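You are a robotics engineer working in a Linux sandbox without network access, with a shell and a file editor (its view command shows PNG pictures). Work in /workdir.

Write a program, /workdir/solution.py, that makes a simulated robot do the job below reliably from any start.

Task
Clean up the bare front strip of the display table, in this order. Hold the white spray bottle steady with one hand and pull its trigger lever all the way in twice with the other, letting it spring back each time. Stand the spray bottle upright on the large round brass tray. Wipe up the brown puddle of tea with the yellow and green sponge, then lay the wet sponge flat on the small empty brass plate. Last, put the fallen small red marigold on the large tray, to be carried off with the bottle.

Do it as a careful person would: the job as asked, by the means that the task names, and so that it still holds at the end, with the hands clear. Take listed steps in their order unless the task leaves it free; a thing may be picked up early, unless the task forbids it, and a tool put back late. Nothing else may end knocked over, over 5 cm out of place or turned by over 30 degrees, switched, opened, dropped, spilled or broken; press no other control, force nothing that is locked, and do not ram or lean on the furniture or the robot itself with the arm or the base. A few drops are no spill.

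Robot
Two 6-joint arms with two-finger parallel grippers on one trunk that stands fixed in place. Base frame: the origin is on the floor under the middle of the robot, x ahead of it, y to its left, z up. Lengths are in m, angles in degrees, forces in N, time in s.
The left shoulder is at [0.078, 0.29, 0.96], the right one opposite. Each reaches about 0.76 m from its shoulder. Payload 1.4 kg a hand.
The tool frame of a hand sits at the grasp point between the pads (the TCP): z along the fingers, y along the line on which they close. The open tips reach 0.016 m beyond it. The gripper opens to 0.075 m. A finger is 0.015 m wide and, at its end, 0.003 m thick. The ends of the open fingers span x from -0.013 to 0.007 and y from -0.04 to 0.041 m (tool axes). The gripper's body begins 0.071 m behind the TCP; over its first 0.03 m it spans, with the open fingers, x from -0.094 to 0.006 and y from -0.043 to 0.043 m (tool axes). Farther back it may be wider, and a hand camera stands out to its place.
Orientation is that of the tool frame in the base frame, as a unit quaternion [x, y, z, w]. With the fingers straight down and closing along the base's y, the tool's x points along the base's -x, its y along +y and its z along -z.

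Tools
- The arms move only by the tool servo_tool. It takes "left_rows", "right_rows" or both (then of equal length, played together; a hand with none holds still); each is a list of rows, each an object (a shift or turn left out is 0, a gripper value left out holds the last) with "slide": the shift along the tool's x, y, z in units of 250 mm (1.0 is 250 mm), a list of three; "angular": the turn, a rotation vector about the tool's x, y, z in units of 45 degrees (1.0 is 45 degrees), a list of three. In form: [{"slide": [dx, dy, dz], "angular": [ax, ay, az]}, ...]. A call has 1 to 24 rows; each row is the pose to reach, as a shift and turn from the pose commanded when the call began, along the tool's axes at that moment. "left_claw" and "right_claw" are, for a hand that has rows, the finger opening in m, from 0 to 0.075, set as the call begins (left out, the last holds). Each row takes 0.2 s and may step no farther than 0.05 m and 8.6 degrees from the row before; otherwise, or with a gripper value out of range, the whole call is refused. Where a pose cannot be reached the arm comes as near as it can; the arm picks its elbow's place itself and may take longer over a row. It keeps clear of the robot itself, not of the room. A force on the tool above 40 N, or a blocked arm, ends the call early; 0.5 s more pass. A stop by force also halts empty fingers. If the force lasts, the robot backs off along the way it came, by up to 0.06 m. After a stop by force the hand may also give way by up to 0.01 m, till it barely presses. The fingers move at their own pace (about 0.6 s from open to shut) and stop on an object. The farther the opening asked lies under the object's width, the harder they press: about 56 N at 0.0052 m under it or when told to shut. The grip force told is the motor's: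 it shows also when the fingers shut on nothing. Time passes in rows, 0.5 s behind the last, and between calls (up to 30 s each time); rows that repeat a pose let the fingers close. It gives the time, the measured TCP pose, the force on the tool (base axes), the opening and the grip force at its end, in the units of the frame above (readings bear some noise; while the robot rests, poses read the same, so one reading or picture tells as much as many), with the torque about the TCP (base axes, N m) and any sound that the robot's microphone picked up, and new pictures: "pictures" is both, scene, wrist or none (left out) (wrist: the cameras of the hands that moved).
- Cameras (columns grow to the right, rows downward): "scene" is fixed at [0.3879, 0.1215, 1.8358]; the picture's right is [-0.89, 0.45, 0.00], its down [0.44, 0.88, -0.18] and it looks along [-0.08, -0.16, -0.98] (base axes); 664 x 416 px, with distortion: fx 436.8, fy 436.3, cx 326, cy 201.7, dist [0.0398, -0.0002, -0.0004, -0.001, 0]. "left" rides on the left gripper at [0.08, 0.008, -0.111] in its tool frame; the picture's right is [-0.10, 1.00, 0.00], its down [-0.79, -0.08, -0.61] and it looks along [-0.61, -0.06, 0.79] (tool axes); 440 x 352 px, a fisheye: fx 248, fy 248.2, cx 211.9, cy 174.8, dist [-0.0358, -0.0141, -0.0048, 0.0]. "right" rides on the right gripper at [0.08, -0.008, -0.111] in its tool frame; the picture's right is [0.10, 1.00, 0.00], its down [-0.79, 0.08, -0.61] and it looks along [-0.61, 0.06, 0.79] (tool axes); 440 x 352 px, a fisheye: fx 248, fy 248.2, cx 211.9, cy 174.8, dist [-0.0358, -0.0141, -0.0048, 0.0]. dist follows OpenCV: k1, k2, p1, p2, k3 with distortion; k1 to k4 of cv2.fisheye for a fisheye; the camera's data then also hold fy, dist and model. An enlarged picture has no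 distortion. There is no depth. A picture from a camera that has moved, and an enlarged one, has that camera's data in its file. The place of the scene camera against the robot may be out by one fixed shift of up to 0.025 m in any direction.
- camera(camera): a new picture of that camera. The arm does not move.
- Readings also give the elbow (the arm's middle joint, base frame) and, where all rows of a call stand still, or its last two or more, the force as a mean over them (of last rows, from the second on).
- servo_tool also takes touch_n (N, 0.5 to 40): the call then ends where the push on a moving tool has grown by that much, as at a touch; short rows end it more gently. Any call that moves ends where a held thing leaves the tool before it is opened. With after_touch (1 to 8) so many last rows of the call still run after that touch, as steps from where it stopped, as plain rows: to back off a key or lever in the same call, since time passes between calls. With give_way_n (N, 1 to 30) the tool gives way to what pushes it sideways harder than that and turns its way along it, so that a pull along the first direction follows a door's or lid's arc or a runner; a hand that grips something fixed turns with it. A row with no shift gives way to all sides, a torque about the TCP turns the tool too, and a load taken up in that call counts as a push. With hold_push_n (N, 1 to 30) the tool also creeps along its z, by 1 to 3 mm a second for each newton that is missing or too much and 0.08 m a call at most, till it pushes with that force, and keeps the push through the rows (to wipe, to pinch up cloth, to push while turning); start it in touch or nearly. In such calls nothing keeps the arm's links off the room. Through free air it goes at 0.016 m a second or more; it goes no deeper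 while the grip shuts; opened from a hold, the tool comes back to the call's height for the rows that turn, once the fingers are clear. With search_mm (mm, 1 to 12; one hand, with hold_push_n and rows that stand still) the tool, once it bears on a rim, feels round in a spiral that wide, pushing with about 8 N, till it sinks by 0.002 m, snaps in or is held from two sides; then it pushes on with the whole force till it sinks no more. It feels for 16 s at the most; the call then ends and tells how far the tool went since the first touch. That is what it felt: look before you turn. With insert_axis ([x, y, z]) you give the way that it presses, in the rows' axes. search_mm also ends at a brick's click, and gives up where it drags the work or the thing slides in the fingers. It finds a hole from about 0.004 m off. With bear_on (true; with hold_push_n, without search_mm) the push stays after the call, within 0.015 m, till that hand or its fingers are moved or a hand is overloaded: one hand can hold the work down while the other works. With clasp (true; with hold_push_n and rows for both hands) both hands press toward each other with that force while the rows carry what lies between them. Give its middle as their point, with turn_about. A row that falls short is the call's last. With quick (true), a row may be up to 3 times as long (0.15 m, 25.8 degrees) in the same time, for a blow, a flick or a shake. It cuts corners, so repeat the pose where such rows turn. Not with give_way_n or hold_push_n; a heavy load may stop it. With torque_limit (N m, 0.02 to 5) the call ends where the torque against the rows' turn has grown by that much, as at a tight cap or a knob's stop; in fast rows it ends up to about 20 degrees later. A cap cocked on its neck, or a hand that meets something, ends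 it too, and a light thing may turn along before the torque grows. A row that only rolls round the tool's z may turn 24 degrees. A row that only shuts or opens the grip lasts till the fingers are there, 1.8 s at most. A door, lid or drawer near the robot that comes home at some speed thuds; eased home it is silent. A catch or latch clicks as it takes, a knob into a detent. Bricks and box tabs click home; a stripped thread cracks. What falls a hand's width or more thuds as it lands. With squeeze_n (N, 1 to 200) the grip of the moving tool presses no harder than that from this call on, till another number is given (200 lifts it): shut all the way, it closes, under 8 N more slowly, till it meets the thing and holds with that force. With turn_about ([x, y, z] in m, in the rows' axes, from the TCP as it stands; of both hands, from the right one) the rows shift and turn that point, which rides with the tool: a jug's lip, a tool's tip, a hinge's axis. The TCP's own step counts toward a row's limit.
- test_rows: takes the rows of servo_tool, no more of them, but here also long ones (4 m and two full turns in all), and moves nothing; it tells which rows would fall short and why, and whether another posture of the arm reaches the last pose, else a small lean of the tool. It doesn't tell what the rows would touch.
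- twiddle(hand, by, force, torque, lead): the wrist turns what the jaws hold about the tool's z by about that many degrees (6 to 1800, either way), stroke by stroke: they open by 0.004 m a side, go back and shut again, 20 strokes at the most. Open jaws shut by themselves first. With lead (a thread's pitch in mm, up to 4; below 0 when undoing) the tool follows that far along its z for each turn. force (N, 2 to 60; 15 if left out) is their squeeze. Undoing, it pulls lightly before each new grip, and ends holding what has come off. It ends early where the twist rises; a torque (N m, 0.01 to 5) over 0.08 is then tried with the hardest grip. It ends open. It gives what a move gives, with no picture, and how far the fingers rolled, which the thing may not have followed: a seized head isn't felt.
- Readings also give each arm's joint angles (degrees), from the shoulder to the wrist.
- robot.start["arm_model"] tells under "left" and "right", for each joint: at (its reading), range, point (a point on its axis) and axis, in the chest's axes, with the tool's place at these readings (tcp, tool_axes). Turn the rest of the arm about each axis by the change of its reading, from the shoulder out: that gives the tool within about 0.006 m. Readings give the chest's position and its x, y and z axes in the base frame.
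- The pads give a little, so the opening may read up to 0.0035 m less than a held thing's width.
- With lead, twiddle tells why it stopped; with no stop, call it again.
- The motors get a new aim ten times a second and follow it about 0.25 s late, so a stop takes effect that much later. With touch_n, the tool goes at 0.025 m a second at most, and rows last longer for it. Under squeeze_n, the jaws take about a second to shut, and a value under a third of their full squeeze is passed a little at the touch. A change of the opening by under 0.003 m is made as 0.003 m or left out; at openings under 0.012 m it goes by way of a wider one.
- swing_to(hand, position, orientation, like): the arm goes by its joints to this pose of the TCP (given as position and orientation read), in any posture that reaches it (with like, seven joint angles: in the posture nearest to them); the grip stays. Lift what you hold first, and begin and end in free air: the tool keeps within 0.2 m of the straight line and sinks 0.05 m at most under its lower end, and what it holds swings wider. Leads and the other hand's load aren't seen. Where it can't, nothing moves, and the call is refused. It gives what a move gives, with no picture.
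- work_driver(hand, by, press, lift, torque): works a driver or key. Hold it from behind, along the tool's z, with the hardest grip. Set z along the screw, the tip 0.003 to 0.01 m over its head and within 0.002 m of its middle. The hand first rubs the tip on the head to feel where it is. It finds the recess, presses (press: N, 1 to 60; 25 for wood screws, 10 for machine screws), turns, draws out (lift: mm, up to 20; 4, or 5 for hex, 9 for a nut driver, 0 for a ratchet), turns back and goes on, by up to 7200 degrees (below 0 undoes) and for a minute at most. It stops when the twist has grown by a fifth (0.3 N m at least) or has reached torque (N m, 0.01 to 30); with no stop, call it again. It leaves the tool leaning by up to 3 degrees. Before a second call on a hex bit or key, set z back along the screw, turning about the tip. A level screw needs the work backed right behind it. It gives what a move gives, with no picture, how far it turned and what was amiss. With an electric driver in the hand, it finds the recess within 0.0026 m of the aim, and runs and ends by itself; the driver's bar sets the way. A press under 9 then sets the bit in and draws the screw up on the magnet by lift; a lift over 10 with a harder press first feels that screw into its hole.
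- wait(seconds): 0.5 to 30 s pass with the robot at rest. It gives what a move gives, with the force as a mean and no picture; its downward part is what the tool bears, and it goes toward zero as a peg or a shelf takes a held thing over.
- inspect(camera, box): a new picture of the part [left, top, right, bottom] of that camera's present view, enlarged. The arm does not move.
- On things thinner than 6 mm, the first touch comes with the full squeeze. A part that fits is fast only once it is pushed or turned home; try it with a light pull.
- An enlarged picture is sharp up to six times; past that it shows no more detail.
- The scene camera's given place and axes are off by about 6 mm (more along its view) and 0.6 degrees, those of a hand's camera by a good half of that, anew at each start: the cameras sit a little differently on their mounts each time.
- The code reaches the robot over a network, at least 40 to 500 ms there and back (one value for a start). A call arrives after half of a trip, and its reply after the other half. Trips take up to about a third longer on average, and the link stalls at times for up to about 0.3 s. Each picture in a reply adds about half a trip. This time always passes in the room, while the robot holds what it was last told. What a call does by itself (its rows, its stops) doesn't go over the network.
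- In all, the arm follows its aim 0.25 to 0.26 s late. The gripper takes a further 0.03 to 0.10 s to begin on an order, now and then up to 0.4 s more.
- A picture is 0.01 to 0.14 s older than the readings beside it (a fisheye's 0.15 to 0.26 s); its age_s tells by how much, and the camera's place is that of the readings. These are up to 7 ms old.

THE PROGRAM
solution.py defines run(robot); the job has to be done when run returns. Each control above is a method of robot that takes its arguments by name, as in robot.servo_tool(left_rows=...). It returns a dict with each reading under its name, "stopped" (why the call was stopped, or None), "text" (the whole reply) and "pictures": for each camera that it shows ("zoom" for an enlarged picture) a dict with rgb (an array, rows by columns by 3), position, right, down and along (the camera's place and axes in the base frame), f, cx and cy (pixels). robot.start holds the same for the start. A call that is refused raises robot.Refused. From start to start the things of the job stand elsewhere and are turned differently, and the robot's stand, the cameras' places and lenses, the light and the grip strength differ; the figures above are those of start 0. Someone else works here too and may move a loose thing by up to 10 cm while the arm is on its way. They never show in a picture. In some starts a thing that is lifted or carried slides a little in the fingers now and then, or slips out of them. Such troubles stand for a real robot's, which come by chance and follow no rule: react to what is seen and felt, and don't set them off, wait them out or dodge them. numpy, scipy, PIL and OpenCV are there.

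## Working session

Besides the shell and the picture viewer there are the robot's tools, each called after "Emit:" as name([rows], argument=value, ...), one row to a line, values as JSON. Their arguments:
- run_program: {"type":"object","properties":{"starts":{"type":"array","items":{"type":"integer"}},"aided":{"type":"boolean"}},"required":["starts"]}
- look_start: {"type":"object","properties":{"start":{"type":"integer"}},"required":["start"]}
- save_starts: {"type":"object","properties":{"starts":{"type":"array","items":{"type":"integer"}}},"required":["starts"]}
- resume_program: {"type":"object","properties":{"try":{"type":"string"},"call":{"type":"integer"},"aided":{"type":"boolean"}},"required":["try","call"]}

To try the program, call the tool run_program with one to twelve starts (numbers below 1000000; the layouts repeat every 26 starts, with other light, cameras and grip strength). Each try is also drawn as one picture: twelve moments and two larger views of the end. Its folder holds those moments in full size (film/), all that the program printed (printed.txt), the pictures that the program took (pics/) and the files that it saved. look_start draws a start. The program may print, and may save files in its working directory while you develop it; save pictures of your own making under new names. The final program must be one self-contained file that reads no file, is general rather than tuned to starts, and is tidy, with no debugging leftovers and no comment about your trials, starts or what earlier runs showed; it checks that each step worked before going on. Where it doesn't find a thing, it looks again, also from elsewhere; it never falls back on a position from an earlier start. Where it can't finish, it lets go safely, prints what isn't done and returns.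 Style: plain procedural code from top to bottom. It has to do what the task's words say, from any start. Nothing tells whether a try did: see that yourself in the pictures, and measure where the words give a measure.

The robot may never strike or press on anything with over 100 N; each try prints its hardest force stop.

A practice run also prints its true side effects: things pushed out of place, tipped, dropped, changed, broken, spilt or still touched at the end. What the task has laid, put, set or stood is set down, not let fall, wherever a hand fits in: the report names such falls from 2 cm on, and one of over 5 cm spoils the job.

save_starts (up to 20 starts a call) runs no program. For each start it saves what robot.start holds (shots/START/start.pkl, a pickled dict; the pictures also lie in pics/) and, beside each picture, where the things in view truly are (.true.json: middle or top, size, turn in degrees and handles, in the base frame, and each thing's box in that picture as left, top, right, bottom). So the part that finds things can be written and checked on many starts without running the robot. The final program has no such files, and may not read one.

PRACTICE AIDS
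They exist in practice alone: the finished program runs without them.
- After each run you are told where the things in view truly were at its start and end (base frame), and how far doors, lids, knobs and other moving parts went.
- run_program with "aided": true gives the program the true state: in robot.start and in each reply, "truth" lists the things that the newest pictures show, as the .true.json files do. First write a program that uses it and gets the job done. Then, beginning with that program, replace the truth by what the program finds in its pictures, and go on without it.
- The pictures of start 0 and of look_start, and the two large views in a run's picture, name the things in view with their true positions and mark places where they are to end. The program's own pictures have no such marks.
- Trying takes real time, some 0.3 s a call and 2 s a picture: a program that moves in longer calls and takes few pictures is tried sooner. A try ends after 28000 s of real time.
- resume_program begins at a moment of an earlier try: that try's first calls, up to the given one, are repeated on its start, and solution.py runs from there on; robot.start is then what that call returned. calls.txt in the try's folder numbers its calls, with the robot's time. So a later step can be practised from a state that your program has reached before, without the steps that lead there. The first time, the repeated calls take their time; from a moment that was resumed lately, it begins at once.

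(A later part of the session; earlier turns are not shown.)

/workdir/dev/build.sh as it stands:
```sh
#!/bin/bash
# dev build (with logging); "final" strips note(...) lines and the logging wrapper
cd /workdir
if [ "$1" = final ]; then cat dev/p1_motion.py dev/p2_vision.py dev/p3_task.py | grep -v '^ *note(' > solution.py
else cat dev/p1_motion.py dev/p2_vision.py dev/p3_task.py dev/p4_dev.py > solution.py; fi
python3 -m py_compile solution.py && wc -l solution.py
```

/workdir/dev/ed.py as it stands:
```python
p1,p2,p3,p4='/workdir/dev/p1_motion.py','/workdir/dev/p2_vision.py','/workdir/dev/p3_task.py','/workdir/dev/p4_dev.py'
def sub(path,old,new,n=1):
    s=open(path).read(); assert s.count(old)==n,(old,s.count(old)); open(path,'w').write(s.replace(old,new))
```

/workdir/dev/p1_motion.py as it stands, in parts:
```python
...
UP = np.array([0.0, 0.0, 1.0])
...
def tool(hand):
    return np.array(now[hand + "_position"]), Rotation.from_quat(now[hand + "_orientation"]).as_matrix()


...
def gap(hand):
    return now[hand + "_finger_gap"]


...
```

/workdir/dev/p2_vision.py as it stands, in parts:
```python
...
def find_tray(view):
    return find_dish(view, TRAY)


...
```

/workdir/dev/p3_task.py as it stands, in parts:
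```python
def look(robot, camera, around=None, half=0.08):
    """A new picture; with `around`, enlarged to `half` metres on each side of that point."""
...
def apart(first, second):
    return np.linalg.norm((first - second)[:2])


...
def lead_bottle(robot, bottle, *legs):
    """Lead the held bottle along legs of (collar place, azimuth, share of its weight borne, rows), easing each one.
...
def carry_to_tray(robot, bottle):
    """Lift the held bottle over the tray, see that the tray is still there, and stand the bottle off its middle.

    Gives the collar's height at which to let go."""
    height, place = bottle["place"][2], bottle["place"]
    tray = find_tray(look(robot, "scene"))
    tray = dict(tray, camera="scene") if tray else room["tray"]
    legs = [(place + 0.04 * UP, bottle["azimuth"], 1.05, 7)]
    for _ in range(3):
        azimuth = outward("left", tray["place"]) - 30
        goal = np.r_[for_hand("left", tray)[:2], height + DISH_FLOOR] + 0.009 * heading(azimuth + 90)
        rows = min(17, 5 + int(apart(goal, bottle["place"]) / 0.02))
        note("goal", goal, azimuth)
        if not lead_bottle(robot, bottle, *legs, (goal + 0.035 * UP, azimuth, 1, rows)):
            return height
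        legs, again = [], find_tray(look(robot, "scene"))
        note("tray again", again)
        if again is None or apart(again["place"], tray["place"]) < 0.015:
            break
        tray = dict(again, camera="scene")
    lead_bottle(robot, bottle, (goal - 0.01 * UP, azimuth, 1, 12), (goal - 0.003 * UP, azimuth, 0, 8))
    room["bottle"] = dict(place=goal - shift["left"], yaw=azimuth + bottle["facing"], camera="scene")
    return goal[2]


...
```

```bash
cd /workdir && python3 - <<'E'
exec(open('/workdir/dev/ed.py').read())
sub(p3,'''        if not lead_bottle(robot, bottle, *legs, (goal + 0.035 * UP, azimuth, 1, rows)):
            return height
        legs, again = [], find_tray(look(robot, "scene"))
''','''        if lead_bottle(robot, bottle, *legs, (goal + 0.035 * UP, azimuth, 1, rows)):
            legs = []
        elif gap("left") > 0.015 and apart(tool("left")[0], goal) < 0.04:
            bottle.update(place=goal, share=0)  # a stop lets the arm sink, so the bottle is lifted anew
            legs = [(goal + 0.035 * UP, azimuth, 1, 7)]
        else:
            return height
        again = find_tray(look(robot, "scene"))
''')
sub(p3,'''    lead_bottle(robot, bottle, (goal - 0.01 * UP, azimuth, 1, 12), (goal - 0.003 * UP, azimuth, 0, 8))''',
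'''    lead_bottle(robot, bottle, *legs, (goal - 0.01 * UP, azimuth, 1, 12), (goal - 0.003 * UP, azimuth, 0, 8))''')
E
dev/build.sh; cat dev/ok.py
```

```text
1474 solution.py
# one line per run: events and end geometry from the log and the last truth
exec(open('/workdir/dev/h.py').read())
for r in sorted(glob.glob(f'/workdir/runs/{sys.argv[1]}_*/log.txt')):
    r=r.split('/')[-2];log=open(f'/workdir/runs/{r}/log.txt').read()
    f=lambda p:re.findall(p,log)
    print(r[4:],'plans',len(f('# plan ')),'clicks',len(f('click')),'foot',[x[:5] for x in f(r'foot reach (\S+)')],'tea',f(r'tea left (\d+)'),
          'grips',len(f('grip<take_from_table')),'stops',[x[:60] for x in f(r'STOP stopped (.*)')],'heard',set(f(r'heard: (\w+)'))-{'click'},'fallback',len(f(r'# search \S+ (?:left|right)')),'none',len(f(r'None\n')))
```

Emit:
run_program(starts=[427,479,443,471,489,485,411,415,466], aided=true)

```text
start 427: the program ran to its end; ended at 186 s after 118 calls; force stops 0; side effects: mister tipped; sponge was laid on the spill, not wiped over it; picture: runs/052_start427/film.png
truly, at the start (base frame, m): spray bottle middle [0.583, -0.057, 0.885], turned -178.0 degrees; spray bottle trigger middle [0.62, -0.055, 0.975], turned to -0.0 degrees (shut 0.0, open 20.0); large brass tray middle [0.494, 0.349, 0.76], turned -172.0 degrees; sponge middle [0.455, -0.109, 0.766]; empty brass plate middle [0.478, -0.334, 0.758], turned 114.0 degrees; red marigold middle [0.537, 0.125, 0.762], turned 38.0 degrees; yellow sari doll middle [0.697, 0.001, 0.841], turned 90.0 degrees
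truly, at the end (base frame, m): spray bottle middle [0.495, -0.211, 0.778], turned 138.0 degrees; spray bottle trigger middle [0.463, -0.303, 0.779], turned to -0.0 degrees (shut 0.0, open 20.0); large brass tray middle [0.494, 0.349, 0.76], turned -172.0 degrees; sponge middle [0.445, -0.11, 0.766]; empty brass plate middle [0.463, -0.355, 0.758], turned 105.0 degrees; red marigold middle [0.537, 0.125, 0.762], turned 38.0 degrees
truly, parts that move: spray bottle trigger turns from 0 (shut) to 20 (open) degrees: -0 at the start, -0 to 20 on the way, -0 at the end; rose-frocked doll rider turns from -70 (shut) to 70 (open) degrees: -0 at the start, -0 to -0 on the way, -0 at the end; swing switch turns from 0 (shut) to 24 (open) degrees: -0 at the start, -0 to -0 on the way, -0 at the end; canopy tassel turns from -60 (shut) to 60 (open) degrees: 0 at the start, 0 to 0 on the way, 0 at the end; canopy tassel turns from -60 (shut) to 60 (open) degrees: 0 at the start, 0 to 0 on the way, 0 at the end; blue-frocked doll rider turns from -70 (shut) to 70 (open) degrees: -0 at the start, -0 to -0 on the way, -0 at the end; canopy tassel turns from -60 (shut) to 60 (open) degrees: 0 at the start, 0 to 0 on the way, 0 at the end; umbrella ride canopy turns from 0 (shut) to 360 (open) degrees: -0 at the start, -0 to -0 on the way, -0 at the end
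Not done, or not seen to be done: standing the bottle on the tray; wiping up the tea; laying the sponge on the plate; putting the marigold on the tray

start 479: the program ran to its end; ended at 252 s after 173 calls; force stops 0; side effects: none; picture: runs/052_start479/film.png
truly, at the start (base frame, m): spray bottle middle [0.583, -0.057, 0.885], turned -178.0 degrees; spray bottle trigger middle [0.62, -0.055, 0.975], turned to -0.0 degrees (shut 0.0, open 20.0); large brass tray middle [0.494, 0.349, 0.76], turned -172.0 degrees; sponge middle [0.455, -0.109, 0.766]; empty brass plate middle [0.478, -0.334, 0.758], turned 114.0 degrees; red marigold middle [0.537, 0.125, 0.762], turned 38.0 degrees; yellow sari doll middle [0.697, 0.001, 0.841], turned 90.0 degrees
truly, at the end (base frame, m): spray bottle middle [0.485, 0.326, 0.889], turned 161.0 degrees; spray bottle trigger middle [0.519, 0.314, 0.979], turned to -0.0 degrees (shut 0.0, open 20.0); large brass tray middle [0.495, 0.351, 0.76], turned -172.0 degrees; sponge middle [0.479, -0.333, 0.77]; empty brass plate middle [0.478, -0.334, 0.758], turned 114.0 degrees; red marigold middle [0.509, 0.428, 0.766], turned 47.0 degrees
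truly, parts that move: spray bottle trigger turns from 0 (shut) to 20 (open) degrees: -0 at the start, -0 to 20 on the way, -0 at the end; rose-frocked doll rider turns from -70 (shut) to 70 (open) degrees: -0 at the start, -0 to -0 on the way, -0 at the end; blue-frocked doll rider turns from -70 (shut) to 70 (open) degrees: -0 at the start, -0 to -0 on the way, -0 at the end; canopy tassel turns from -60 (shut) to 60 (open) degrees: 0 at the start, 0 to 0 on the way, 0 at the end; canopy tassel turns from -60 (shut) to 60 (open) degrees: 0 at the start, 0 to 0 on the way, 0 at the end; swing switch turns from 0 (shut) to 24 (open) degrees: -0 at the start, -0 to -0 on the way, -0 at the end; umbrella ride canopy turns from 0 (shut) to 360 (open) degrees: -0 at the start, -0 to -0 on the way, -0 at the end; blonde doll's right arm turns from 0 (shut) to 130 (open) degrees: 61.5 at the start, 61.5 to 61.5 on the way, 61.5 at the end
The whole job is done.

start 443: the program ran to its end; ended at 213 s after 159 calls; force stops 0; side effects: none; picture: runs/052_start443/film.png
truly, at the start (base frame, m): spray bottle middle [0.516, -0.032, 0.885], turned 122.0 degrees; spray bottle trigger middle [0.536, -0.063, 0.975], turned to -0.0 degrees (shut 0.0, open 20.0); large brass tray middle [0.445, 0.386, 0.76], turned -81.0 degrees; sponge middle [0.38, -0.042, 0.766]; empty brass plate middle [0.477, -0.212, 0.758], turned 128.0 degrees; red marigold middle [0.513, 0.09, 0.762], turned -176.0 degrees; small potted plant middle [0.647, -0.163, 0.825], turned -90.0 degrees; swing switch middle [0.674, -0.335, 0.802], turned to -0.0 degrees (shut 0.0, open 24.0); umbrella switch middle [0.674, -0.382, 0.802], turned to -0.0 degrees (shut 0.0, open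 24.0); carousel switch middle [0.674, -0.429, 0.802], turned to -0.0 degrees (shut 0.0, open 24.0); lights switch middle [0.676, -0.476, 0.802], turned to 24.0 degrees (shut 0.0, open 24.0); speed dial middle [0.675, -0.543, 0.813], turned to 60.0 degrees (shut 0.0, open 120.0); yellow sari doll middle [0.666, 0.051, 0.841], turned 90.0 degrees
truly, at the end (base frame, m): spray bottle middle [0.444, 0.388, 0.889], turned 163.0 degrees; spray bottle trigger middle [0.479, 0.377, 0.979], turned to -0.0 degrees (shut 0.0, open 20.0); large brass tray middle [0.445, 0.386, 0.76], turned -81.0 degrees; sponge middle [0.48, -0.211, 0.77]; empty brass plate middle [0.477, -0.212, 0.758], turned 128.0 degrees; red marigold middle [0.421, 0.31, 0.766], turned -84.0 degrees
truly, parts that move: spray bottle trigger turns from 0 (shut) to 20 (open) degrees: -0 at the start, -0 to 20 on the way, -0 at the end; swing switch turns from 0 (shut) to 24 (open) degrees: -0 at the start, -0 to -0 on the way, -0 at the end; umbrella switch turns from 0 (shut) to 24 (open) degrees: -0 at the start, -0 to -0 on the way, -0 at the end; carousel switch turns from 0 (shut) to 24 (open) degrees: -0 at the start, -0 to -0 on the way, -0 at the end; lights switch turns from 0 (shut) to 24 (open) degrees: 24 at the start, 24 to 24 on the way, 24 at the end; speed dial turns from 0 (shut) to 120 (open) degrees: 60 at the start, 60 to 60 on the way, 60 at the end; canopy tassel turns from -60 (shut) to 60 (open) degrees: 0 at the start, 0 to 0 on the way, 0 at the end; rose-frocked doll rider turns from -70 (shut) to 70 (open) degrees: -0 at the start, -0 to -0 on the way, -0 at the end
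The whole job is done.

start 471: the program ran to its end; ended at 200 s after 165 calls; force stops 0; side effects: none; picture: runs/052_start471/film.png
truly, at the start (base frame, m): spray bottle middle [0.518, -0.09, 0.885], turned 104.0 degrees; spray bottle trigger middle [0.526, -0.126, 0.975], turned to -0.0 degrees (shut 0.0, open 20.0); large brass tray middle [0.416, 0.31, 0.76], turned -125.0 degrees; sponge middle [0.339, -0.102, 0.766]; empty brass plate middle [0.415, -0.256, 0.758], turned -83.0 degrees; red marigold middle [0.503, 0.066, 0.762], turned -167.0 degrees; clay dancer figurine middle [0.641, 0.337, 0.823], turned 2.0 degrees; yellow sari doll middle [0.665, 0.001, 0.841], turned 90.0 degrees
truly, at the end (base frame, m): spray bottle middle [0.416, 0.306, 0.889], turned 153.0 degrees; spray bottle trigger middle [0.449, 0.29, 0.979], turned to -0.0 degrees (shut 0.0, open 20.0); large brass tray middle [0.416, 0.31, 0.76], turned -125.0 degrees; sponge middle [0.417, -0.254, 0.77]; empty brass plate middle [0.415, -0.256, 0.758], turned -83.0 degrees; red marigold middle [0.38, 0.242, 0.766], turned -82.0 degrees
truly, parts that move: spray bottle trigger turns from 0 (shut) to 20 (open) degrees: -0 at the start, -0 to 20 on the way, -0 at the end; blue-frocked doll rider turns from -70 (shut) to 70 (open) degrees: -0 at the start, -0 to -0 on the way, -0 at the end; rose-frocked doll rider turns from -70 (shut) to 70 (open) degrees: -0 at the start, -0 to -0 on the way, -0 at the end; umbrella ride canopy turns from 0 (shut) to 360 (open) degrees: -0 at the start, -0 to -0 on the way, -0 at the end; canopy tassel turns from -60 (shut) to 60 (open) degrees: 0 at the start, 0 to 0 on the way, 0 at the end; canopy tassel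 turns from -60 (shut) to 60 (open) degrees: 0 at the start, 0 to 0 on the way, 0 at the end; swing switch turns from 0 (shut) to 24 (open) degrees: -0 at the start, -0 to -0 on the way, -0 at the end; floral-frocked doll rider turns from -70 (shut) to 70 (open) degrees: -0 at the start, -0 to -0 on the way, -0 at the end
The whole job is done.

start 489: the program ran to its end; ended at 328 s after 211 calls; force stops 0; side effects: none; picture: runs/052_start489/film.png
truly, at the start (base frame, m): spray bottle middle [0.601, -0.006, 0.885], turned 102.0 degrees; spray bottle trigger middle [0.608, -0.041, 0.975], turned to -0.0 degrees (shut 0.0, open 20.0); large brass tray middle [0.462, 0.255, 0.76], turned -94.0 degrees; sponge middle [0.41, -0.266, 0.766]; empty brass plate middle [0.569, -0.297, 0.758], turned 103.0 degrees; red marigold middle [0.561, 0.101, 0.762], turned -81.0 degrees
truly, at the end (base frame, m): spray bottle middle [0.465, 0.263, 0.889], turned 146.0 degrees; spray bottle trigger middle [0.496, 0.242, 0.979], turned to -0.0 degrees (shut 0.0, open 20.0); large brass tray middle [0.462, 0.255, 0.76], turned -94.0 degrees; sponge middle [0.57, -0.298, 0.77]; empty brass plate middle [0.569, -0.297, 0.758], turned 103.0 degrees; red marigold middle [0.422, 0.189, 0.766], turned -1.0 degrees
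truly, parts that move: spray bottle trigger turns from 0 (shut) to 20 (open) degrees: -0 at the start, -0 to 20 on the way, -0 at the end; blue-frocked doll rider turns from -70 (shut) to 70 (open) degrees: -0 at the start, -0 to -0 on the way, -0 at the end; rose-frocked doll rider turns from -70 (shut) to 70 (open) degrees: -0 at the start, -0 to -0 on the way, -0 at the end; umbrella ride canopy turns from 0 (shut) to 360 (open) degrees: -0 at the start, -0 to -0 on the way, -0 at the end; black-hatted doll rider turns from -70 (shut) to 70 (open) degrees: 0 at the start, 0 to 0 on the way, 0 at the end; floral-frocked doll rider turns from -70 (shut) to 70 (open) degrees: -0 at the start, -0 to -0 on the way, -0 at the end; grey-frocked doll rider turns from -70 (shut) to 70 (open) degrees: -0 at the start, -0 to -0 on the way, -0 at the end; swing switch turns from 0 (shut) to 24 (open) degrees: -0 at the start, -0 to -0 on the way, -0 at the end
The whole job is done.

start 485: the program ran to its end; ended at 229 s after 166 calls; force stops 0; side effects: none; picture: runs/052_start485/film.png
truly, at the start (base frame, m): spray bottle middle [0.529, -0.022, 0.885], turned -4.0 degrees; spray bottle trigger middle [0.492, -0.019, 0.975], turned to -0.0 degrees (shut 0.0, open 20.0); large brass tray middle [0.393, 0.281, 0.76], turned -8.0 degrees; sponge middle [0.349, -0.099, 0.766]; empty brass plate middle [0.441, -0.254, 0.758], turned -170.0 degrees; red marigold middle [0.479, 0.06, 0.762], turned -166.0 degrees
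truly, at the end (base frame, m): spray bottle middle [0.396, 0.311, 0.889], turned -32.0 degrees; large brass tray middle [0.393, 0.281, 0.76], turned -8.0 degrees; sponge middle [0.444, -0.257, 0.77]; empty brass plate middle [0.441, -0.254, 0.758], turned -170.0 degrees; red marigold middle [0.374, 0.215, 0.766], turned -75.0 degrees
truly, parts that move: spray bottle trigger turns from 0 (shut) to 20 (open) degrees: -0 at the start, -0 to 20 on the way, -0 at the end; canopy tassel turns from -60 (shut) to 60 (open) degrees: 0 at the start, 0 to 0 on the way, 0 at the end; rose-frocked doll rider turns from -70 (shut) to 70 (open) degrees: -0 at the start, -0 to -0 on the way, -0 at the end; blue-frocked doll rider turns from -70 (shut) to 70 (open) degrees: -0 at the start, -0 to -0 on the way, -0 at the end; canopy tassel turns from -60 (shut) to 60 (open) degrees: 0 at the start, 0 to 0 on the way, 0 at the end; umbrella ride canopy turns from 0 (shut) to 360 (open) degrees: -0 at the start, -0 to -0 on the way, -0 at the end; floral-frocked doll rider turns from -70 (shut) to 70 (open) degrees: -0 at the start, -0 to -0 on the way, -0 at the end; canopy tassel turns from -60 (shut) to 60 (open) degrees: -0 at the start, -0 to -0 on the way, -0 at the end
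The whole job is done.

start 411: the program ran to its end; ended at 224 s after 176 calls; force stops 0; side effects: none; picture: runs/052_start411/film.png
truly, at the start (base frame, m): spray bottle middle [0.601, -0.006, 0.885], turned 102.0 degrees; spray bottle trigger middle [0.608, -0.041, 0.975], turned to -0.0 degrees (shut 0.0, open 20.0); large brass tray middle [0.462, 0.255, 0.76], turned -94.0 degrees; sponge middle [0.41, -0.266, 0.766]; empty brass plate middle [0.569, -0.297, 0.758], turned 103.0 degrees; red marigold middle [0.561, 0.101, 0.762], turned -81.0 degrees
truly, at the end (base frame, m): spray bottle middle [0.459, 0.258, 0.889], turned 142.0 degrees; spray bottle trigger middle [0.488, 0.235, 0.979], turned to -0.0 degrees (shut 0.0, open 20.0); large brass tray middle [0.461, 0.255, 0.76], turned -94.0 degrees; sponge middle [0.572, -0.297, 0.77]; empty brass plate middle [0.569, -0.297, 0.758], turned 103.0 degrees; red marigold middle [0.42, 0.186, 0.766], turned -15.0 degrees
truly, parts that move: spray bottle trigger turns from 0 (shut) to 20 (open) degrees: -0 at the start, -0 to 20 on the way, -0 at the end; blue-frocked doll rider turns from -70 (shut) to 70 (open) degrees: -0 at the start, -0 to -0 on the way, -0 at the end; rose-frocked doll rider turns from -70 (shut) to 70 (open) degrees: -0 at the start, -0 to -0 on the way, -0 at the end; umbrella ride canopy turns from 0 (shut) to 360 (open) degrees: -0 at the start, -0 to -0 on the way, -0 at the end; purple-frocked doll's right arm turns from 0 (shut) to 130 (open) degrees: 2 at the start, 2 to 2 on the way, 2 at the end; black-hatted doll rider turns from -70 (shut) to 70 (open) degrees: 0 at the start, 0 to 0 on the way, 0 at the end; purple-frocked doll's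 left arm turns from 0 (shut) to 130 (open) degrees: 8 at the start, 8 to 8 on the way, 8 at the end; canopy tassel turns from -60 (shut) to 60 (open) degrees: -0 at the start, -0 to -0 on the way, -0 at the end
The whole job is done.

start 415: the program ran to its end; ended at 317 s after 194 calls; force stops 0; side effects: none; picture: runs/052_start415/film.png
truly, at the start (base frame, m): spray bottle middle [0.578, -0.109, 0.885], turned -160.0 degrees; spray bottle trigger middle [0.613, -0.097, 0.975], turned to -0.0 degrees (shut 0.0, open 20.0); large brass tray middle [0.475, 0.253, 0.76], turned -65.0 degrees; sponge middle [0.406, -0.076, 0.766]; empty brass plate middle [0.553, -0.313, 0.758], turned 35.0 degrees; red marigold middle [0.563, 0.007, 0.762], turned 142.0 degrees
truly, at the end (base frame, m): spray bottle middle [0.48, 0.266, 0.889], turned 143.0 degrees; spray bottle trigger middle [0.51, 0.244, 0.979], turned to -0.0 degrees (shut 0.0, open 20.0); large brass tray middle [0.475, 0.253, 0.76], turned -65.0 degrees; sponge middle [0.554, -0.314, 0.77]; empty brass plate middle [0.553, -0.313, 0.758], turned 35.0 degrees; red marigold middle [0.422, 0.191, 0.766], turned -139.0 degrees
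truly, parts that move: spray bottle trigger turns from 0 (shut) to 20 (open) degrees: -0 at the start, -0 to 20 on the way, -0 at the end; swing switch turns from 0 (shut) to 24 (open) degrees: -0 at the start, -0 to -0 on the way, -0 at the end; umbrella switch turns from 0 (shut) to 24 (open) degrees: -0 at the start, -0 to -0 on the way, -0 at the end; canopy tassel turns from -60 (shut) to 60 (open) degrees: 0 at the start, 0 to 0 on the way, 0 at the end; rose-frocked doll rider turns from -70 (shut) to 70 (open) degrees: -0 at the start, -0 to -0 on the way, -0 at the end; canopy tassel turns from -60 (shut) to 60 (open) degrees: 0 at the start, 0 to 0 on the way, 0 at the end; canopy tassel turns from -60 (shut) to 60 (open) degrees: 0 at the start, 0 to 0 on the way, 0 at the end; blue-frocked doll rider turns from -70 (shut) to 70 (open) degrees: -0 at the start, -0 to -0 on the way, -0 at the end
The whole job is done.

start 466: the program ran to its end; ended at 277 s after 190 calls; force stops 0; side effects: none; picture: runs/052_start466/film.png
truly, at the start (base frame, m): spray bottle middle [0.596, -0.125, 0.885], turned 16.0 degrees; spray bottle trigger middle [0.56, -0.135, 0.975], turned to -0.0 degrees (shut 0.0, open 20.0); large brass tray middle [0.494, 0.254, 0.76], turned 91.0 degrees; sponge middle [0.44, -0.096, 0.766]; empty brass plate middle [0.475, -0.286, 0.758], turned -41.0 degrees; red marigold middle [0.65, 0.013, 0.762], turned -105.0 degrees
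truly, at the end (base frame, m): spray bottle middle [0.491, 0.267, 0.889], turned -36.0 degrees; large brass tray middle [0.494, 0.254, 0.76], turned 91.0 degrees; sponge middle [0.482, -0.288, 0.77]; empty brass plate middle [0.475, -0.286, 0.758], turned -41.0 degrees; red marigold middle [0.47, 0.176, 0.766], turned -19.0 degrees
truly, parts that move: spray bottle trigger turns from 0 (shut) to 20 (open) degrees: -0 at the start, -0 to 20 on the way, -0 at the end; swing switch turns from 0 (shut) to 24 (open) degrees: -0 at the start, -0 to -0 on the way, -0 at the end; umbrella switch turns from 0 (shut) to 24 (open) degrees: -0 at the start, -0 to -0 on the way, -0 at the end; canopy tassel turns from -60 (shut) to 60 (open) degrees: 0 at the start, 0 to 0 on the way, 0 at the end; rose-frocked doll rider turns from -70 (shut) to 70 (open) degrees: -0 at the start, -0 to -0 on the way, -0 at the end; blonde doll's right arm turns from 0 (shut) to 130 (open) degrees: 61.5 at the start, 61.5 to 61.5 on the way, 61.5 at the end; blonde doll's left arm turns from 0 (shut) to 130 (open) degrees: 6 at the start, 6 to 6 on the way, 6 at the end; blue-frocked doll rider turns from -70 (shut) to 70 (open) degrees: -0 at the start, -0 to -0 on the way, -0 at the end
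The whole job is done.
```

```bash
cd /workdir && python3 dev/ok.py 052; sed -n '50,150p' runs/052_start427/log.txt | cut -c1-235
```

```text
start411 plans 1 clicks 2 foot ['0.061', '0.061'] tea ['156', '0'] grips 2 stops [] heard set() fallback 0 none 0
start415 plans 2 clicks 2 foot ['0.058', '0.058'] tea ['0'] grips 2 stops [] heard set() fallback 0 none 1
start427 plans 1 clicks 2 foot [] tea [] grips 0 stops ['in row 8 (left hand): the held thing left the tool; the comm'] heard set() fallback 4 none 32
start443 plans 1 clicks 2 foot ['0.054', '0.054'] tea ['0'] grips 2 stops [] heard set() fallback 0 none 0
start466 plans 2 clicks 2 foot ['0.062', '0.061'] tea ['0'] grips 2 stops [] heard set() fallback 0 none 0
start471 plans 1 clicks 2 foot ['0.056', '0.056'] tea ['0'] grips 2 stops [] heard set() fallback 0 none 0
start479 plans 1 clicks 2 foot ['0.068', '0.068'] tea ['0'] grips 2 stops ['in row 24 (left hand): the arm was blocked; the commanded po', 'in row 24 (left hand): the arm was blocked; the commanded po', 'in row 2 (right hand): the held thing left the tool; the com'] heard set() fallback 0 none 1
start485 plans 1 clicks 2 foot ['0.073', '0.072'] tea ['0'] grips 2 stops [] heard set() fallback 0 none 0
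start489 plans 3 clicks 2 foot ['0.347', '0.334', '0.061', '0.061'] tea ['0'] grips 2 stops ['in row 7 (left hand): the held thing left the tool; the comm', 'in row 7 (left hand): the held thing left the tool; the comm', 'in row 2 (right hand): the held thing left the tool; the com'] heard set() fallback 0 none 0
45 let_go<pull_trigger r n6 at [ 0.5523 -0.1375  0.9419] err [ 3.8  4.3 -7. ] sag [ 5 -1 -4] az 57.9 p 1.8 r 0.2 F [4.7, 0.7, -2.6] gap 0.075 0.1
46 fold_to<park r n21 at [ 0.1456 -0.4933  1.0621] err [-3.1 -3.  -7.9] sag [-3 -3 -8] az -64.6 p 59.4 r 0.9 F [1.6, 1.0, -0.5] gap 0.075 0.1
47 look<carry_to_tray camera scene T:spray [0.594, -0.053, 0.886] y148.0 t3 z0.749 trig -0.0
   # goal [0.4942 0.3446 1.006 ] -24.01
48 lead_bottle<carry_to_tray l n24 at [ 0.5892 -0.0699  1.1908] err [  86.7 -415.3   41.2] sag [  79 -410   48] az -36.2 p -2.2 r -4.6 F [-6.3, 3.7, -2.7] gap 0.0 42.9 STOP stopped in row 8 (left hand): the held thing left the tool; th
49 note<lead_bottle camera scene T:spray [0.505, -0.205, 0.8] y140.0 t81 z0.74 trig -0.0
   # release [-10.0073 -13.8923   1.3886] [ 0.6451 -0.1092  0.9419]
50 grip<let_go l n5 at [ 0.5893 -0.0696  1.1915] err [0.1 0.3 0.7] sag [0 0 1] az -36.2 p -2.2 r -4.6 F [-2.2, 1.5, -0.4] gap 0.0748 0.0
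51 let_go<release_bottle l n6 at [ 0.5033 -0.0097  1.1846] err [ 2.8 -5.  -6.9] sag [ 3 -5 -6] az -35.9 p -1.1 r -4.7 F [4.0, -4.4, 3.0] gap 0.0748 0.0
52 fold_to<park l n24 at [0.1532 0.4939 1.0687] err [ 4.5  3.6 -1.3] sag [ 4  4 -1] az 64.3 p 59.6 r -0.7 F [-1.9, -0.9, -2.0] gap 0.0748 0.0
53 look<search camera scene T:spray [0.495, -0.211, 0.778] y138.0 t90 z0.747 trig -0.0
54 look<find_bottle camera scene T:spray [0.495, -0.211, 0.778] y138.0 t90 z0.747 trig -0.0
   # candidate None
56 look<find_bottle camera scene T:spray [0.495, -0.211, 0.778] y138.0 t90 z0.747 trig -0.0
   # candidate None
58 look<find_bottle camera scene T:spray [0.495, -0.211, 0.778] y138.0 t90 z0.747 trig -0.0
   # candidate None
   # search <lambda> scene None
60 look<search camera scene T:spray [0.495, -0.211, 0.778] y138.0 t90 z0.747 trig -0.0
61 look<find_bottle camera scene T:spray [0.495, -0.211, 0.778] y138.0 t90 z0.747 trig -0.0
   # candidate None
63 look<find_bottle camera scene T:spray [0.495, -0.211, 0.778] y138.0 t90 z0.747 trig -0.0
   # candidate None
65 look<find_bottle camera scene T:spray [0.495, -0.211, 0.778] y138.0 t90 z0.747 trig -0.0
   # candidate None
   # search <lambda> scene None
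67 fold_to<search l n13 at [0.2478 0.2147 1.0702] err [-2.5  3.4  0.2] sag [-3  3  0] az -23.6 p 59.7 r -0.3 F [-0.5, 0.2, 0.6] gap 0.0748 0.1
68 look<search camera left T:spray [0.495, -0.211, 0.778] y138.0 t90 z0.747 trig -0.0
69 look<find_bottle camera left T:spray [0.495, -0.211, 0.778] y138.0 t90 z0.747 trig -0.0
   # candidate None
71 look<find_bottle camera left T:spray [0.495, -0.211, 0.778] y138.0 t90 z0.747 trig -0.0
   # candidate None
73 look<find_bottle camera left T:spray [0.495, -0.211, 0.778] y138.0 t90 z0.747 trig -0.0
   # candidate None
   # search <lambda> left None
75 fold_to<park l n13 at [0.1572 0.493  1.0703] err [8.5 2.7 0.3] sag [8 3 0] az 63.4 p 60.1 r 0.2 F [3.0, 0.7, 1.5] gap 0.0748 0.0
76 fold_to<search r n13 at [ 0.2521 -0.2114  1.0687] err [ 1.8 -0.1 -1.3] sag [ 2  0 -1] az 24.9 p 59.9 r 0.1 F [0.2, 0.0, 3.1] gap 0.075 0.2
77 look<search camera right T:spray [0.495, -0.211, 0.778] y138.0 t90 z0.747 trig -0.0
78 look<find_bottle camera right T:spray [0.495, -0.211, 0.778] y138.0 t90 z0.747 trig -0.0
   # candidate None
80 look<find_bottle camera right T:spray [0.495, -0.211, 0.778] y138.0 t90 z0.747 trig -0.0
   # candidate None
82 look<find_bottle camera right T:spray [0.495, -0.211, 0.778] y138.0 t90 z0.747 trig -0.0
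   # candidate None
   # search <lambda> right None
84 fold_to<park r n13 at [ 0.1492 -0.4891  1.0704] err [0.5 1.2 0.4] sag [0 1 0] az -65.1 p 59.9 r -0.0 F [1.2, 1.9, -3.2] gap 0.075 0.0
85 look<search camera scene T:spray [0.495, -0.211, 0.778] y138.0 t90 z0.747 trig -0.0
   # search find_tray scene {place=[0.4924 0.3455 0.77  ] yaw=-1.539e-05 lean=[0. 0.] match=0.9201}
86 look<search camera scene T:spray [0.495, -0.211, 0.778] y138.0 t90 z0.747 trig -0.0
87 look<find_bottle camera scene T:spray [0.495, -0.211, 0.778] y138.0 t90 z0.747 trig -0.0
   # candidate None
89 look<find_bottle camera scene T:spray [0.495, -0.211, 0.778] y138.0 t90 z0.747 trig -0.0
   # candidate None
91 look<find_bottle camera scene T:spray [0.495, -0.211, 0.778] y138.0 t90 z0.747 trig -0.0
   # candidate None
   # search <lambda> scene None
93 look<search camera scene T:spray [0.495, -0.211, 0.778] y138.0 t90 z0.747 trig -0.0
94 look<find_bottle camera scene T:spray [0.495, -0.211, 0.778] y138.0 t90 z0.747 trig -0.0
   # candidate None
96 look<find_bottle camera scene T:spray [0.495, -0.211, 0.778] y138.0 t90 z0.747 trig -0.0
   # candidate None
98 look<find_bottle camera scene T:spray [0.495, -0.211, 0.778] y138.0 t90 z0.747 trig -0.0
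   # candidate None
   # search <lambda> scene None
100 fold_to<search l n13 at [0.2496 0.2125 1.0694] err [-0.7  1.2 -0.6] sag [-1  1 -1] az -22.7 p 60.2 r -0.3 F [0.1, 1.6, 0.4] gap 0.0748 0.0
101 look<search camera left T:spray [0.495, -0.211, 0.778] y138.0 t90 z0.747 trig -0.0
102 look<find_bottle camera left T:spray [0.495, -0.211, 0.778] y138.0 t90 z0.747 trig -0.0
   # candidate None
104 look<find_bottle camera left T:spray [0.495, -0.211, 0.778] y138.0 t90 z0.747 trig -0.0
   # candidate None
106 look<find_bottle camera left T:spray [0.495, -0.211, 0.778] y138.0 t90 z0.747 trig -0.0
   # candidate None
   # search <lambda> left None
108 fold_to<park l n13 at [0.162  0.4908 1.0717] err [13.3  0.5  1.7] sag [13  0  2] az 62.7 p 58.9 r -0.3 F [2.2, 1.0, 3.0] gap 0.0748 0.1
109 fold_to<search r n13 at [ 0.2449 -0.2107  1.0702] err [-5.4  0.6  0.2] sag [-5  1  0] az 25.2 p 60.1 r 0.3 F [0.9, -1.3, -0.1] gap 0.075 0.1
110 look<search camera right T:spray [0.495, -0.211, 0.778] y138.0 t90 z0.747 trig -0.0
111 look<find_bottle camera right T:spray [0.495, -0.211, 0.778] y138.0 t90 z0.747 trig -0.0
   # candidate None
113 look<find_bottle camera right T:spray [0.495, -0.211, 0.778] y138.0 t90 z0.747 trig -0.0
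   # candidate None
115 look<find_bottle camera right T:spray [0.495, -0.211, 0.778] y138.0 t90 z0.747 trig -0.0
   # candidate None
   # search <lambda> right None
117 fold_to<park r n13 at [ 0.1502 -0.4901  1.071 ] err [1.5 0.2 1. ] sag [1 0 1] az -65.1 p 59.6 r -0.1 F [2.0, 2.0, -2.2] gap 0.075 0.0
118 look<search camera scene T:spray [0.495, -0.211, 0.778] y138.0 t90 z0.747 trig -0.0
   # search find_tray scene {place=[0.4923 0.3454 0.77  ] yaw=-1.971e-06 lean=[0. 0.] match=0.9178}
```

View /workdir/runs/052_start427/film.png

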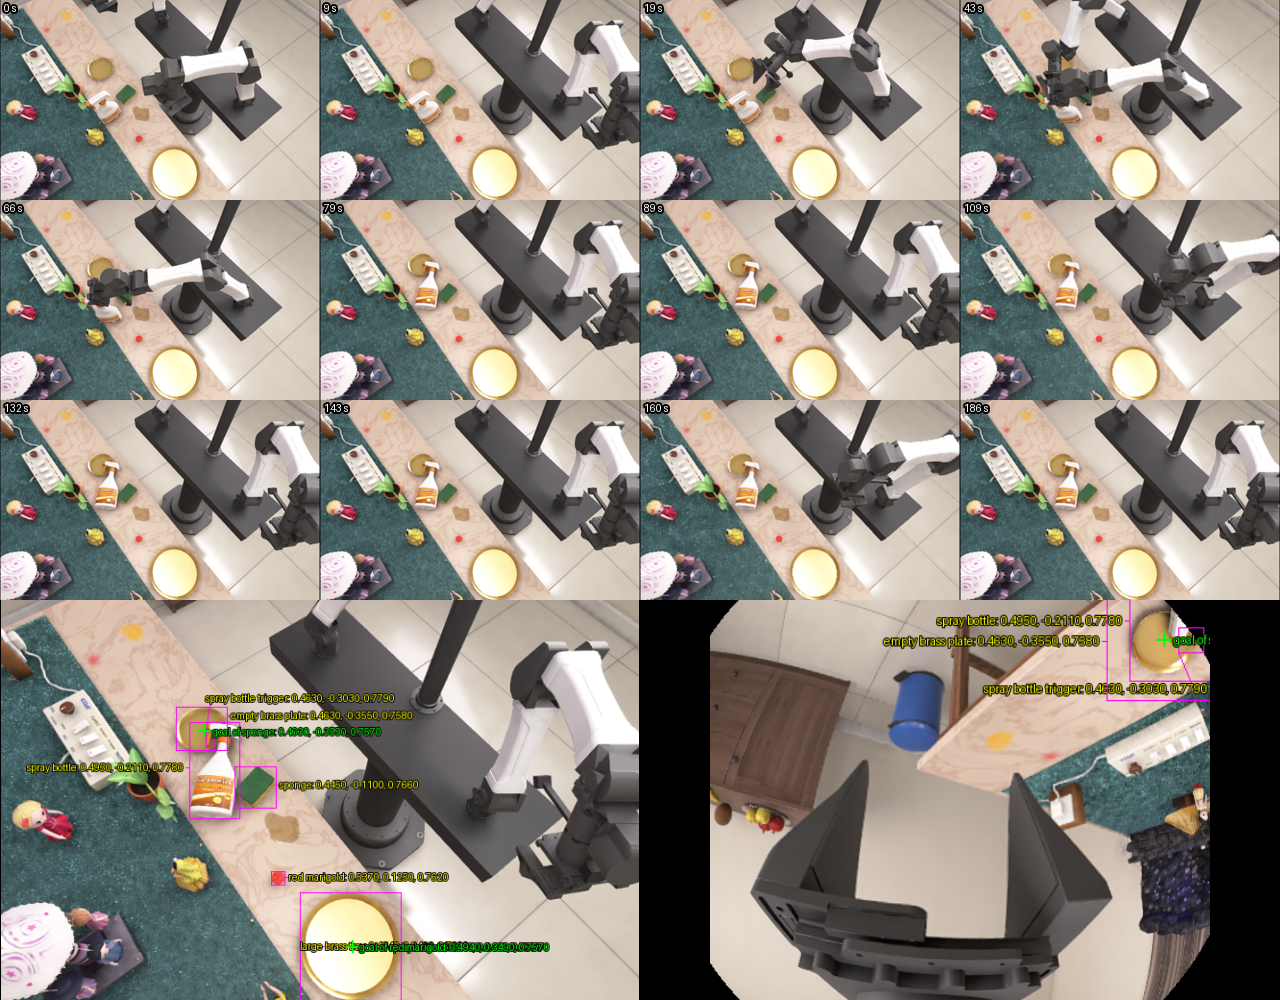

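```bash
cd /workdir && grep -A16 '# goal' runs/052_start479/log.txt | cut -c1-235; echo; grep -B3 -A3 'held thing left' runs/052_start489/log.txt | cut -c1-200 | head -20; echo;  sed -n '12,30p' runs/052_start427/log.txt | cut -c1-200
```

```text
   # goal [0.4871 0.3467 1.0052] -21.2
48 lead_bottle<carry_to_tray l n24 at [0.4915 0.343  1.0424] err [  -8.5   -3.3 -108.2] sag [ -13    0 -101] az -19.3 p 21.1 r -4.7 F [-0.8, -0.1, -1.5] gap 0.0238 57.0 STOP stopped in row 24 (left hand): the arm was blocked; the comma
49 note<lead_bottle camera scene T:spray [0.467, 0.33, 0.894] y161.0 t11 z0.749 trig -0.0
50 look<carry_to_tray camera scene T:spray [0.467, 0.33, 0.894] y161.0 t11 z0.749 trig -0.0
   # tray again {place=[0.4924 0.3651 0.77  ] yaw=-2.489e-06 lean=[-0. -0.] match=0.7054}
51 lead_bottle<carry_to_tray l n24 at [0.4967 0.3459 1.0422] err [ -3.    1.5 -16.5] sag [ -3   2 -16] az -20.9 p 14.2 r -2.1 F [-1.1, -0.3, -1.5] gap 0.0238 56.7 STOP stopped in row 24 (left hand): the arm was blocked; the commanded p
52 note<lead_bottle camera scene T:spray [0.492, 0.333, 0.89] y160.0 t5 z0.752 trig -0.0
   # release [ 0.0964 -0.858   0.0314] [0.4931 0.3492 0.7841]
53 grip<let_go l n5 at [0.4971 0.3453 1.044 ] err [ 0.4 -0.6  1.8] sag [ 0 -1  2] az -21.0 p 13.8 r -2.4 F [0.0, -0.3, -0.1] gap 0.0746 0.0
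54 let_go<release_bottle l n6 at [0.3971 0.3849 1.0469] err [2.7 0.1 3.8] sag [3 0 5] az -21.1 p 13.4 r -2.3 F [3.0, 1.4, 0.8] gap 0.0746 0.0
55 fold_to<park l n14 at [0.1474 0.4906 1.0691] err [-1.3  0.3 -0.9] sag [-1  0 -1] az 64.3 p 59.3 r 0.0 F [2.4, 0.1, 1.8] gap 0.0746 0.0
56 look<search camera scene T:spray [0.484, 0.324, 0.889] y161.0 t0 z0.754 trig -0.0
57 look<find_bottle camera scene T:spray [0.484, 0.324, 0.889] y161.0 t0 z0.754 trig -0.0
   # candidate {place=[0.4766 0.3452 0.969 ] yaw=341.8 lean=[ 1.2 -0.7] match=(0.8403 0.966)}
   # search <lambda> scene {place=[0.4766 0.3452 0.969 ] yaw=341.8 lean=[ 1.2 -0.7] match=(0.8403 0.966)}
59 look<search camera scene T:spray [0.484, 0.324, 0.889] y161.0 t0 z0.754 trig -0.0
   # search find_tray scene {place=[0.4904 0.3667 0.7701] yaw=-3.617e-06 lean=[0. 0.] match=0.8527}

51 fold_to<park r n22 at [ 0.145  -0.4905  1.0689] err [-3.7 -0.2 -1.1] sag [-4  0 -1] az -65.2 p 59.5 r 0.8 F [2.6, 1.1, 0.2] gap 0.0745 0.1
52 look<carry_to_tray camera scene T:spray [0.59, -0.022, 0.885] y148.0 t1 z0.75 trig -0.0
   # goal [0.4699 0.2516 0.968 ] -33.85
53 lead_bottle<carry_to_tray l n24 at [ 0.6183 -0.0279  1.1507] err [ 124.7 -270.2   46.7] sag [ 129 -273   45] az -30.4 p -1.7 r 0.1 F [-0.4, -0.1, 1.4] gap 0.0 38.4 STOP stopped in row 7 (left hand)
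54 note<lead_bottle camera scene T:spray [0.581, -0.017, 0.885] y149.0 t0 z0.75 trig -0.0
   # release [ -8.5246 -14.416   -0.0242] [ 0.6757 -0.0619  0.9013]
55 grip<let_go l n5 at [ 0.6182 -0.028   1.1512] err [-0.1 -0.1  0.5] sag [0 0 0] az -30.4 p -1.7 r 0.1 F [0.8, -0.6, 1.1] gap 0.075 0.0
--
77 note<lead_bottle camera scene T:spray [0.581, -0.017, 0.885] y148.0 t0 z0.75 trig -0.0
78 look<carry_to_tray camera scene T:spray [0.581, -0.017, 0.885] y148.0 t0 z0.75 trig -0.0
   # goal [0.4769 0.2569 0.9688] -34.07
79 lead_bottle<carry_to_tray l n24 at [ 0.612  -0.0303  1.1301] err [ 109.3 -281.4   27.8] sag [ 111 -279   27] az -30.6 p 10.5 r 1.7 F [-0.7, -0.2, 0.3] gap 0.0 38.2 STOP stopped in row 7 (left hand)
80 note<lead_bottle camera scene T:spray [0.571, -0.008, 0.885] y149.0 t0 z0.75 trig -0.0
   # release [ -7.3746 -12.4145  -0.4207] [ 0.6606 -0.0594  0.8783]
81 grip<let_go l n5 at [ 0.6121 -0.0301  1.1301] err [0.1 0.2 0. ] sag [0 0 0] az -30.7 p 10.6 r 1.7 F [-1.8, 1.1, -1.4] gap 0.075 0.1
--
129 settle<<genexpr> r n2 at [ 0.4108 -0.2635  0.7747] err [0.6 1.4 0.5] sag [2 2 4] az -82.0 p 64.8 r 0.4 F [0.4, -0.8, 1.5] gap 0.0745 0.1
   # shift right [-0.0119 -0.0095  0.    ]
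130 note<take_from_table camera right T:spong [0.41, -0.266, 0.766] yNone tNone z0
131 grip<take_from_table r n10 at [ 0.4112 -0.2634  0.7747] err [0.4 0.1 0. ] sag [2 2 4] az -82.1 p 64.8 r 0.5 F [0.1, -0.7, 2.5] gap 0.0495 4.8 STOP stopped in row 2 (right hand): the held thing lef

8 fold_to<reach l n24 at [0.3308 0.0127 1.0653] err [3.2 0.5 5.3] sag [3 1 5] az -30.9 p 40.1 r 8.8 F [1.7, -2.7, 2.2] gap 0.075 0.1
9 fold_to<reach l n7 at [ 0.4616 -0.0667  1.0145] err [-0.5  0.5  1.1] sag [3 2 7] az 1.9 p 15.5 r -0.4 F [-2.1, 5.2, 0.0] gap 0.075 0.1
10 look<take_bottle camera scene T:spray [0.583, -0.057, 0.885] y-178.0 t0 z0.75 trig -0.0
11 look<find_bottle camera scene T:spray [0.583, -0.057, 0.885] y-178.0 t0 z0.75 trig -0.0
   # candidate {place=[ 0.5804 -0.0656  0.969 ] yaw=1.448 lean=[-1.1 -0.4] match=(0.8762 0.9737)}
13 look<look_at_head camera left T:spray [0.583, -0.057, 0.885] y-178.0 t0 z0.75 trig -0.0
   # bottle_near left {place=[ 0.5726 -0.0779  1.0015] yaw=-0.3811 lean=[-7.8 -1.9] match=(0.8334 0.9285)}
15 settle<take_bottle l n3 at [ 0.4945 -0.0816  1.0419] err [-1.5 -2.2  1.6] sag [2 0 8] az 1.5 p 14.1 r -6.3 F [-5.4, 7.2, -1.4] gap 0.075 0.1
16 settle<take_bottle l n1 at [ 0.496  -0.0806  1.0397] err [ 0.4 -0.7 -0.8] sag [ 2 -1  7] az 1.6 p 15.0 r -6.3 F [-1.2, 1.0, -1.6] gap 0.075 0.0
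17 look<look_at_head camera left T:spray [0.583, -0.057, 0.885] y-178.0 t0 z0.75 trig -0.0
   # bottle_near left {place=[ 0.578  -0.0758  0.9997] yaw=-0.7949 lean=[-7.5 -1.6] match=(0.8442 0.9636)}
19 settle<take_bottle l n7 at [ 0.5855 -0.0764  1.0405] err [-0.4 -2.   1.5] sag [ 2 -1  9] az 1.2 p 14.5 r -6.7 F [-10.1, 8.2, -3.3] gap 0.075 0.2
20 grip<take_bottle l n6 at [ 0.5864 -0.0745  1.0405] err [0.9 1.9 0. ] sag [3 1 9] az 1.5 p 14.8 r -6.2 F [-6.6, 5.0, -0.1] gap 0.0238 57.7
   # shift left [-0.002 -0.009  0.   ]
21 note<take_bottle camera scene T:spray [0.584, -0.063, 0.886] y-178.0 t2 z0.749 trig -0.0
22 lead_bottle<spin_bottle l n15 at [ 0.5962 -0.0703  1.048 ] err [ 8.6  8.  -1.5] sag [11  9  8] az -33.3 p 13.9 r -3.7 F [4.1, -3.0, 4.2] gap 0.0238 57.0
23 note<lead_bottle camera scene T:spray [0.595, -0.052, 0.887] y148.0 t3 z0.749 trig -0.0
24 fold_to<reach r n23 at [ 0.5291 -0.1736  0.9816] err [ 4.2 -3.7  4.1] sag [ 4 -4  4] az 53.3 p -0.4 r -0.6 F [0.8, -0.7, 2.4] gap 0.075 0.0
25 look<look_at_head camera right T:spray [0.595, -0.052, 0.886] y148.0 t3 z0.749 trig -0.0
```

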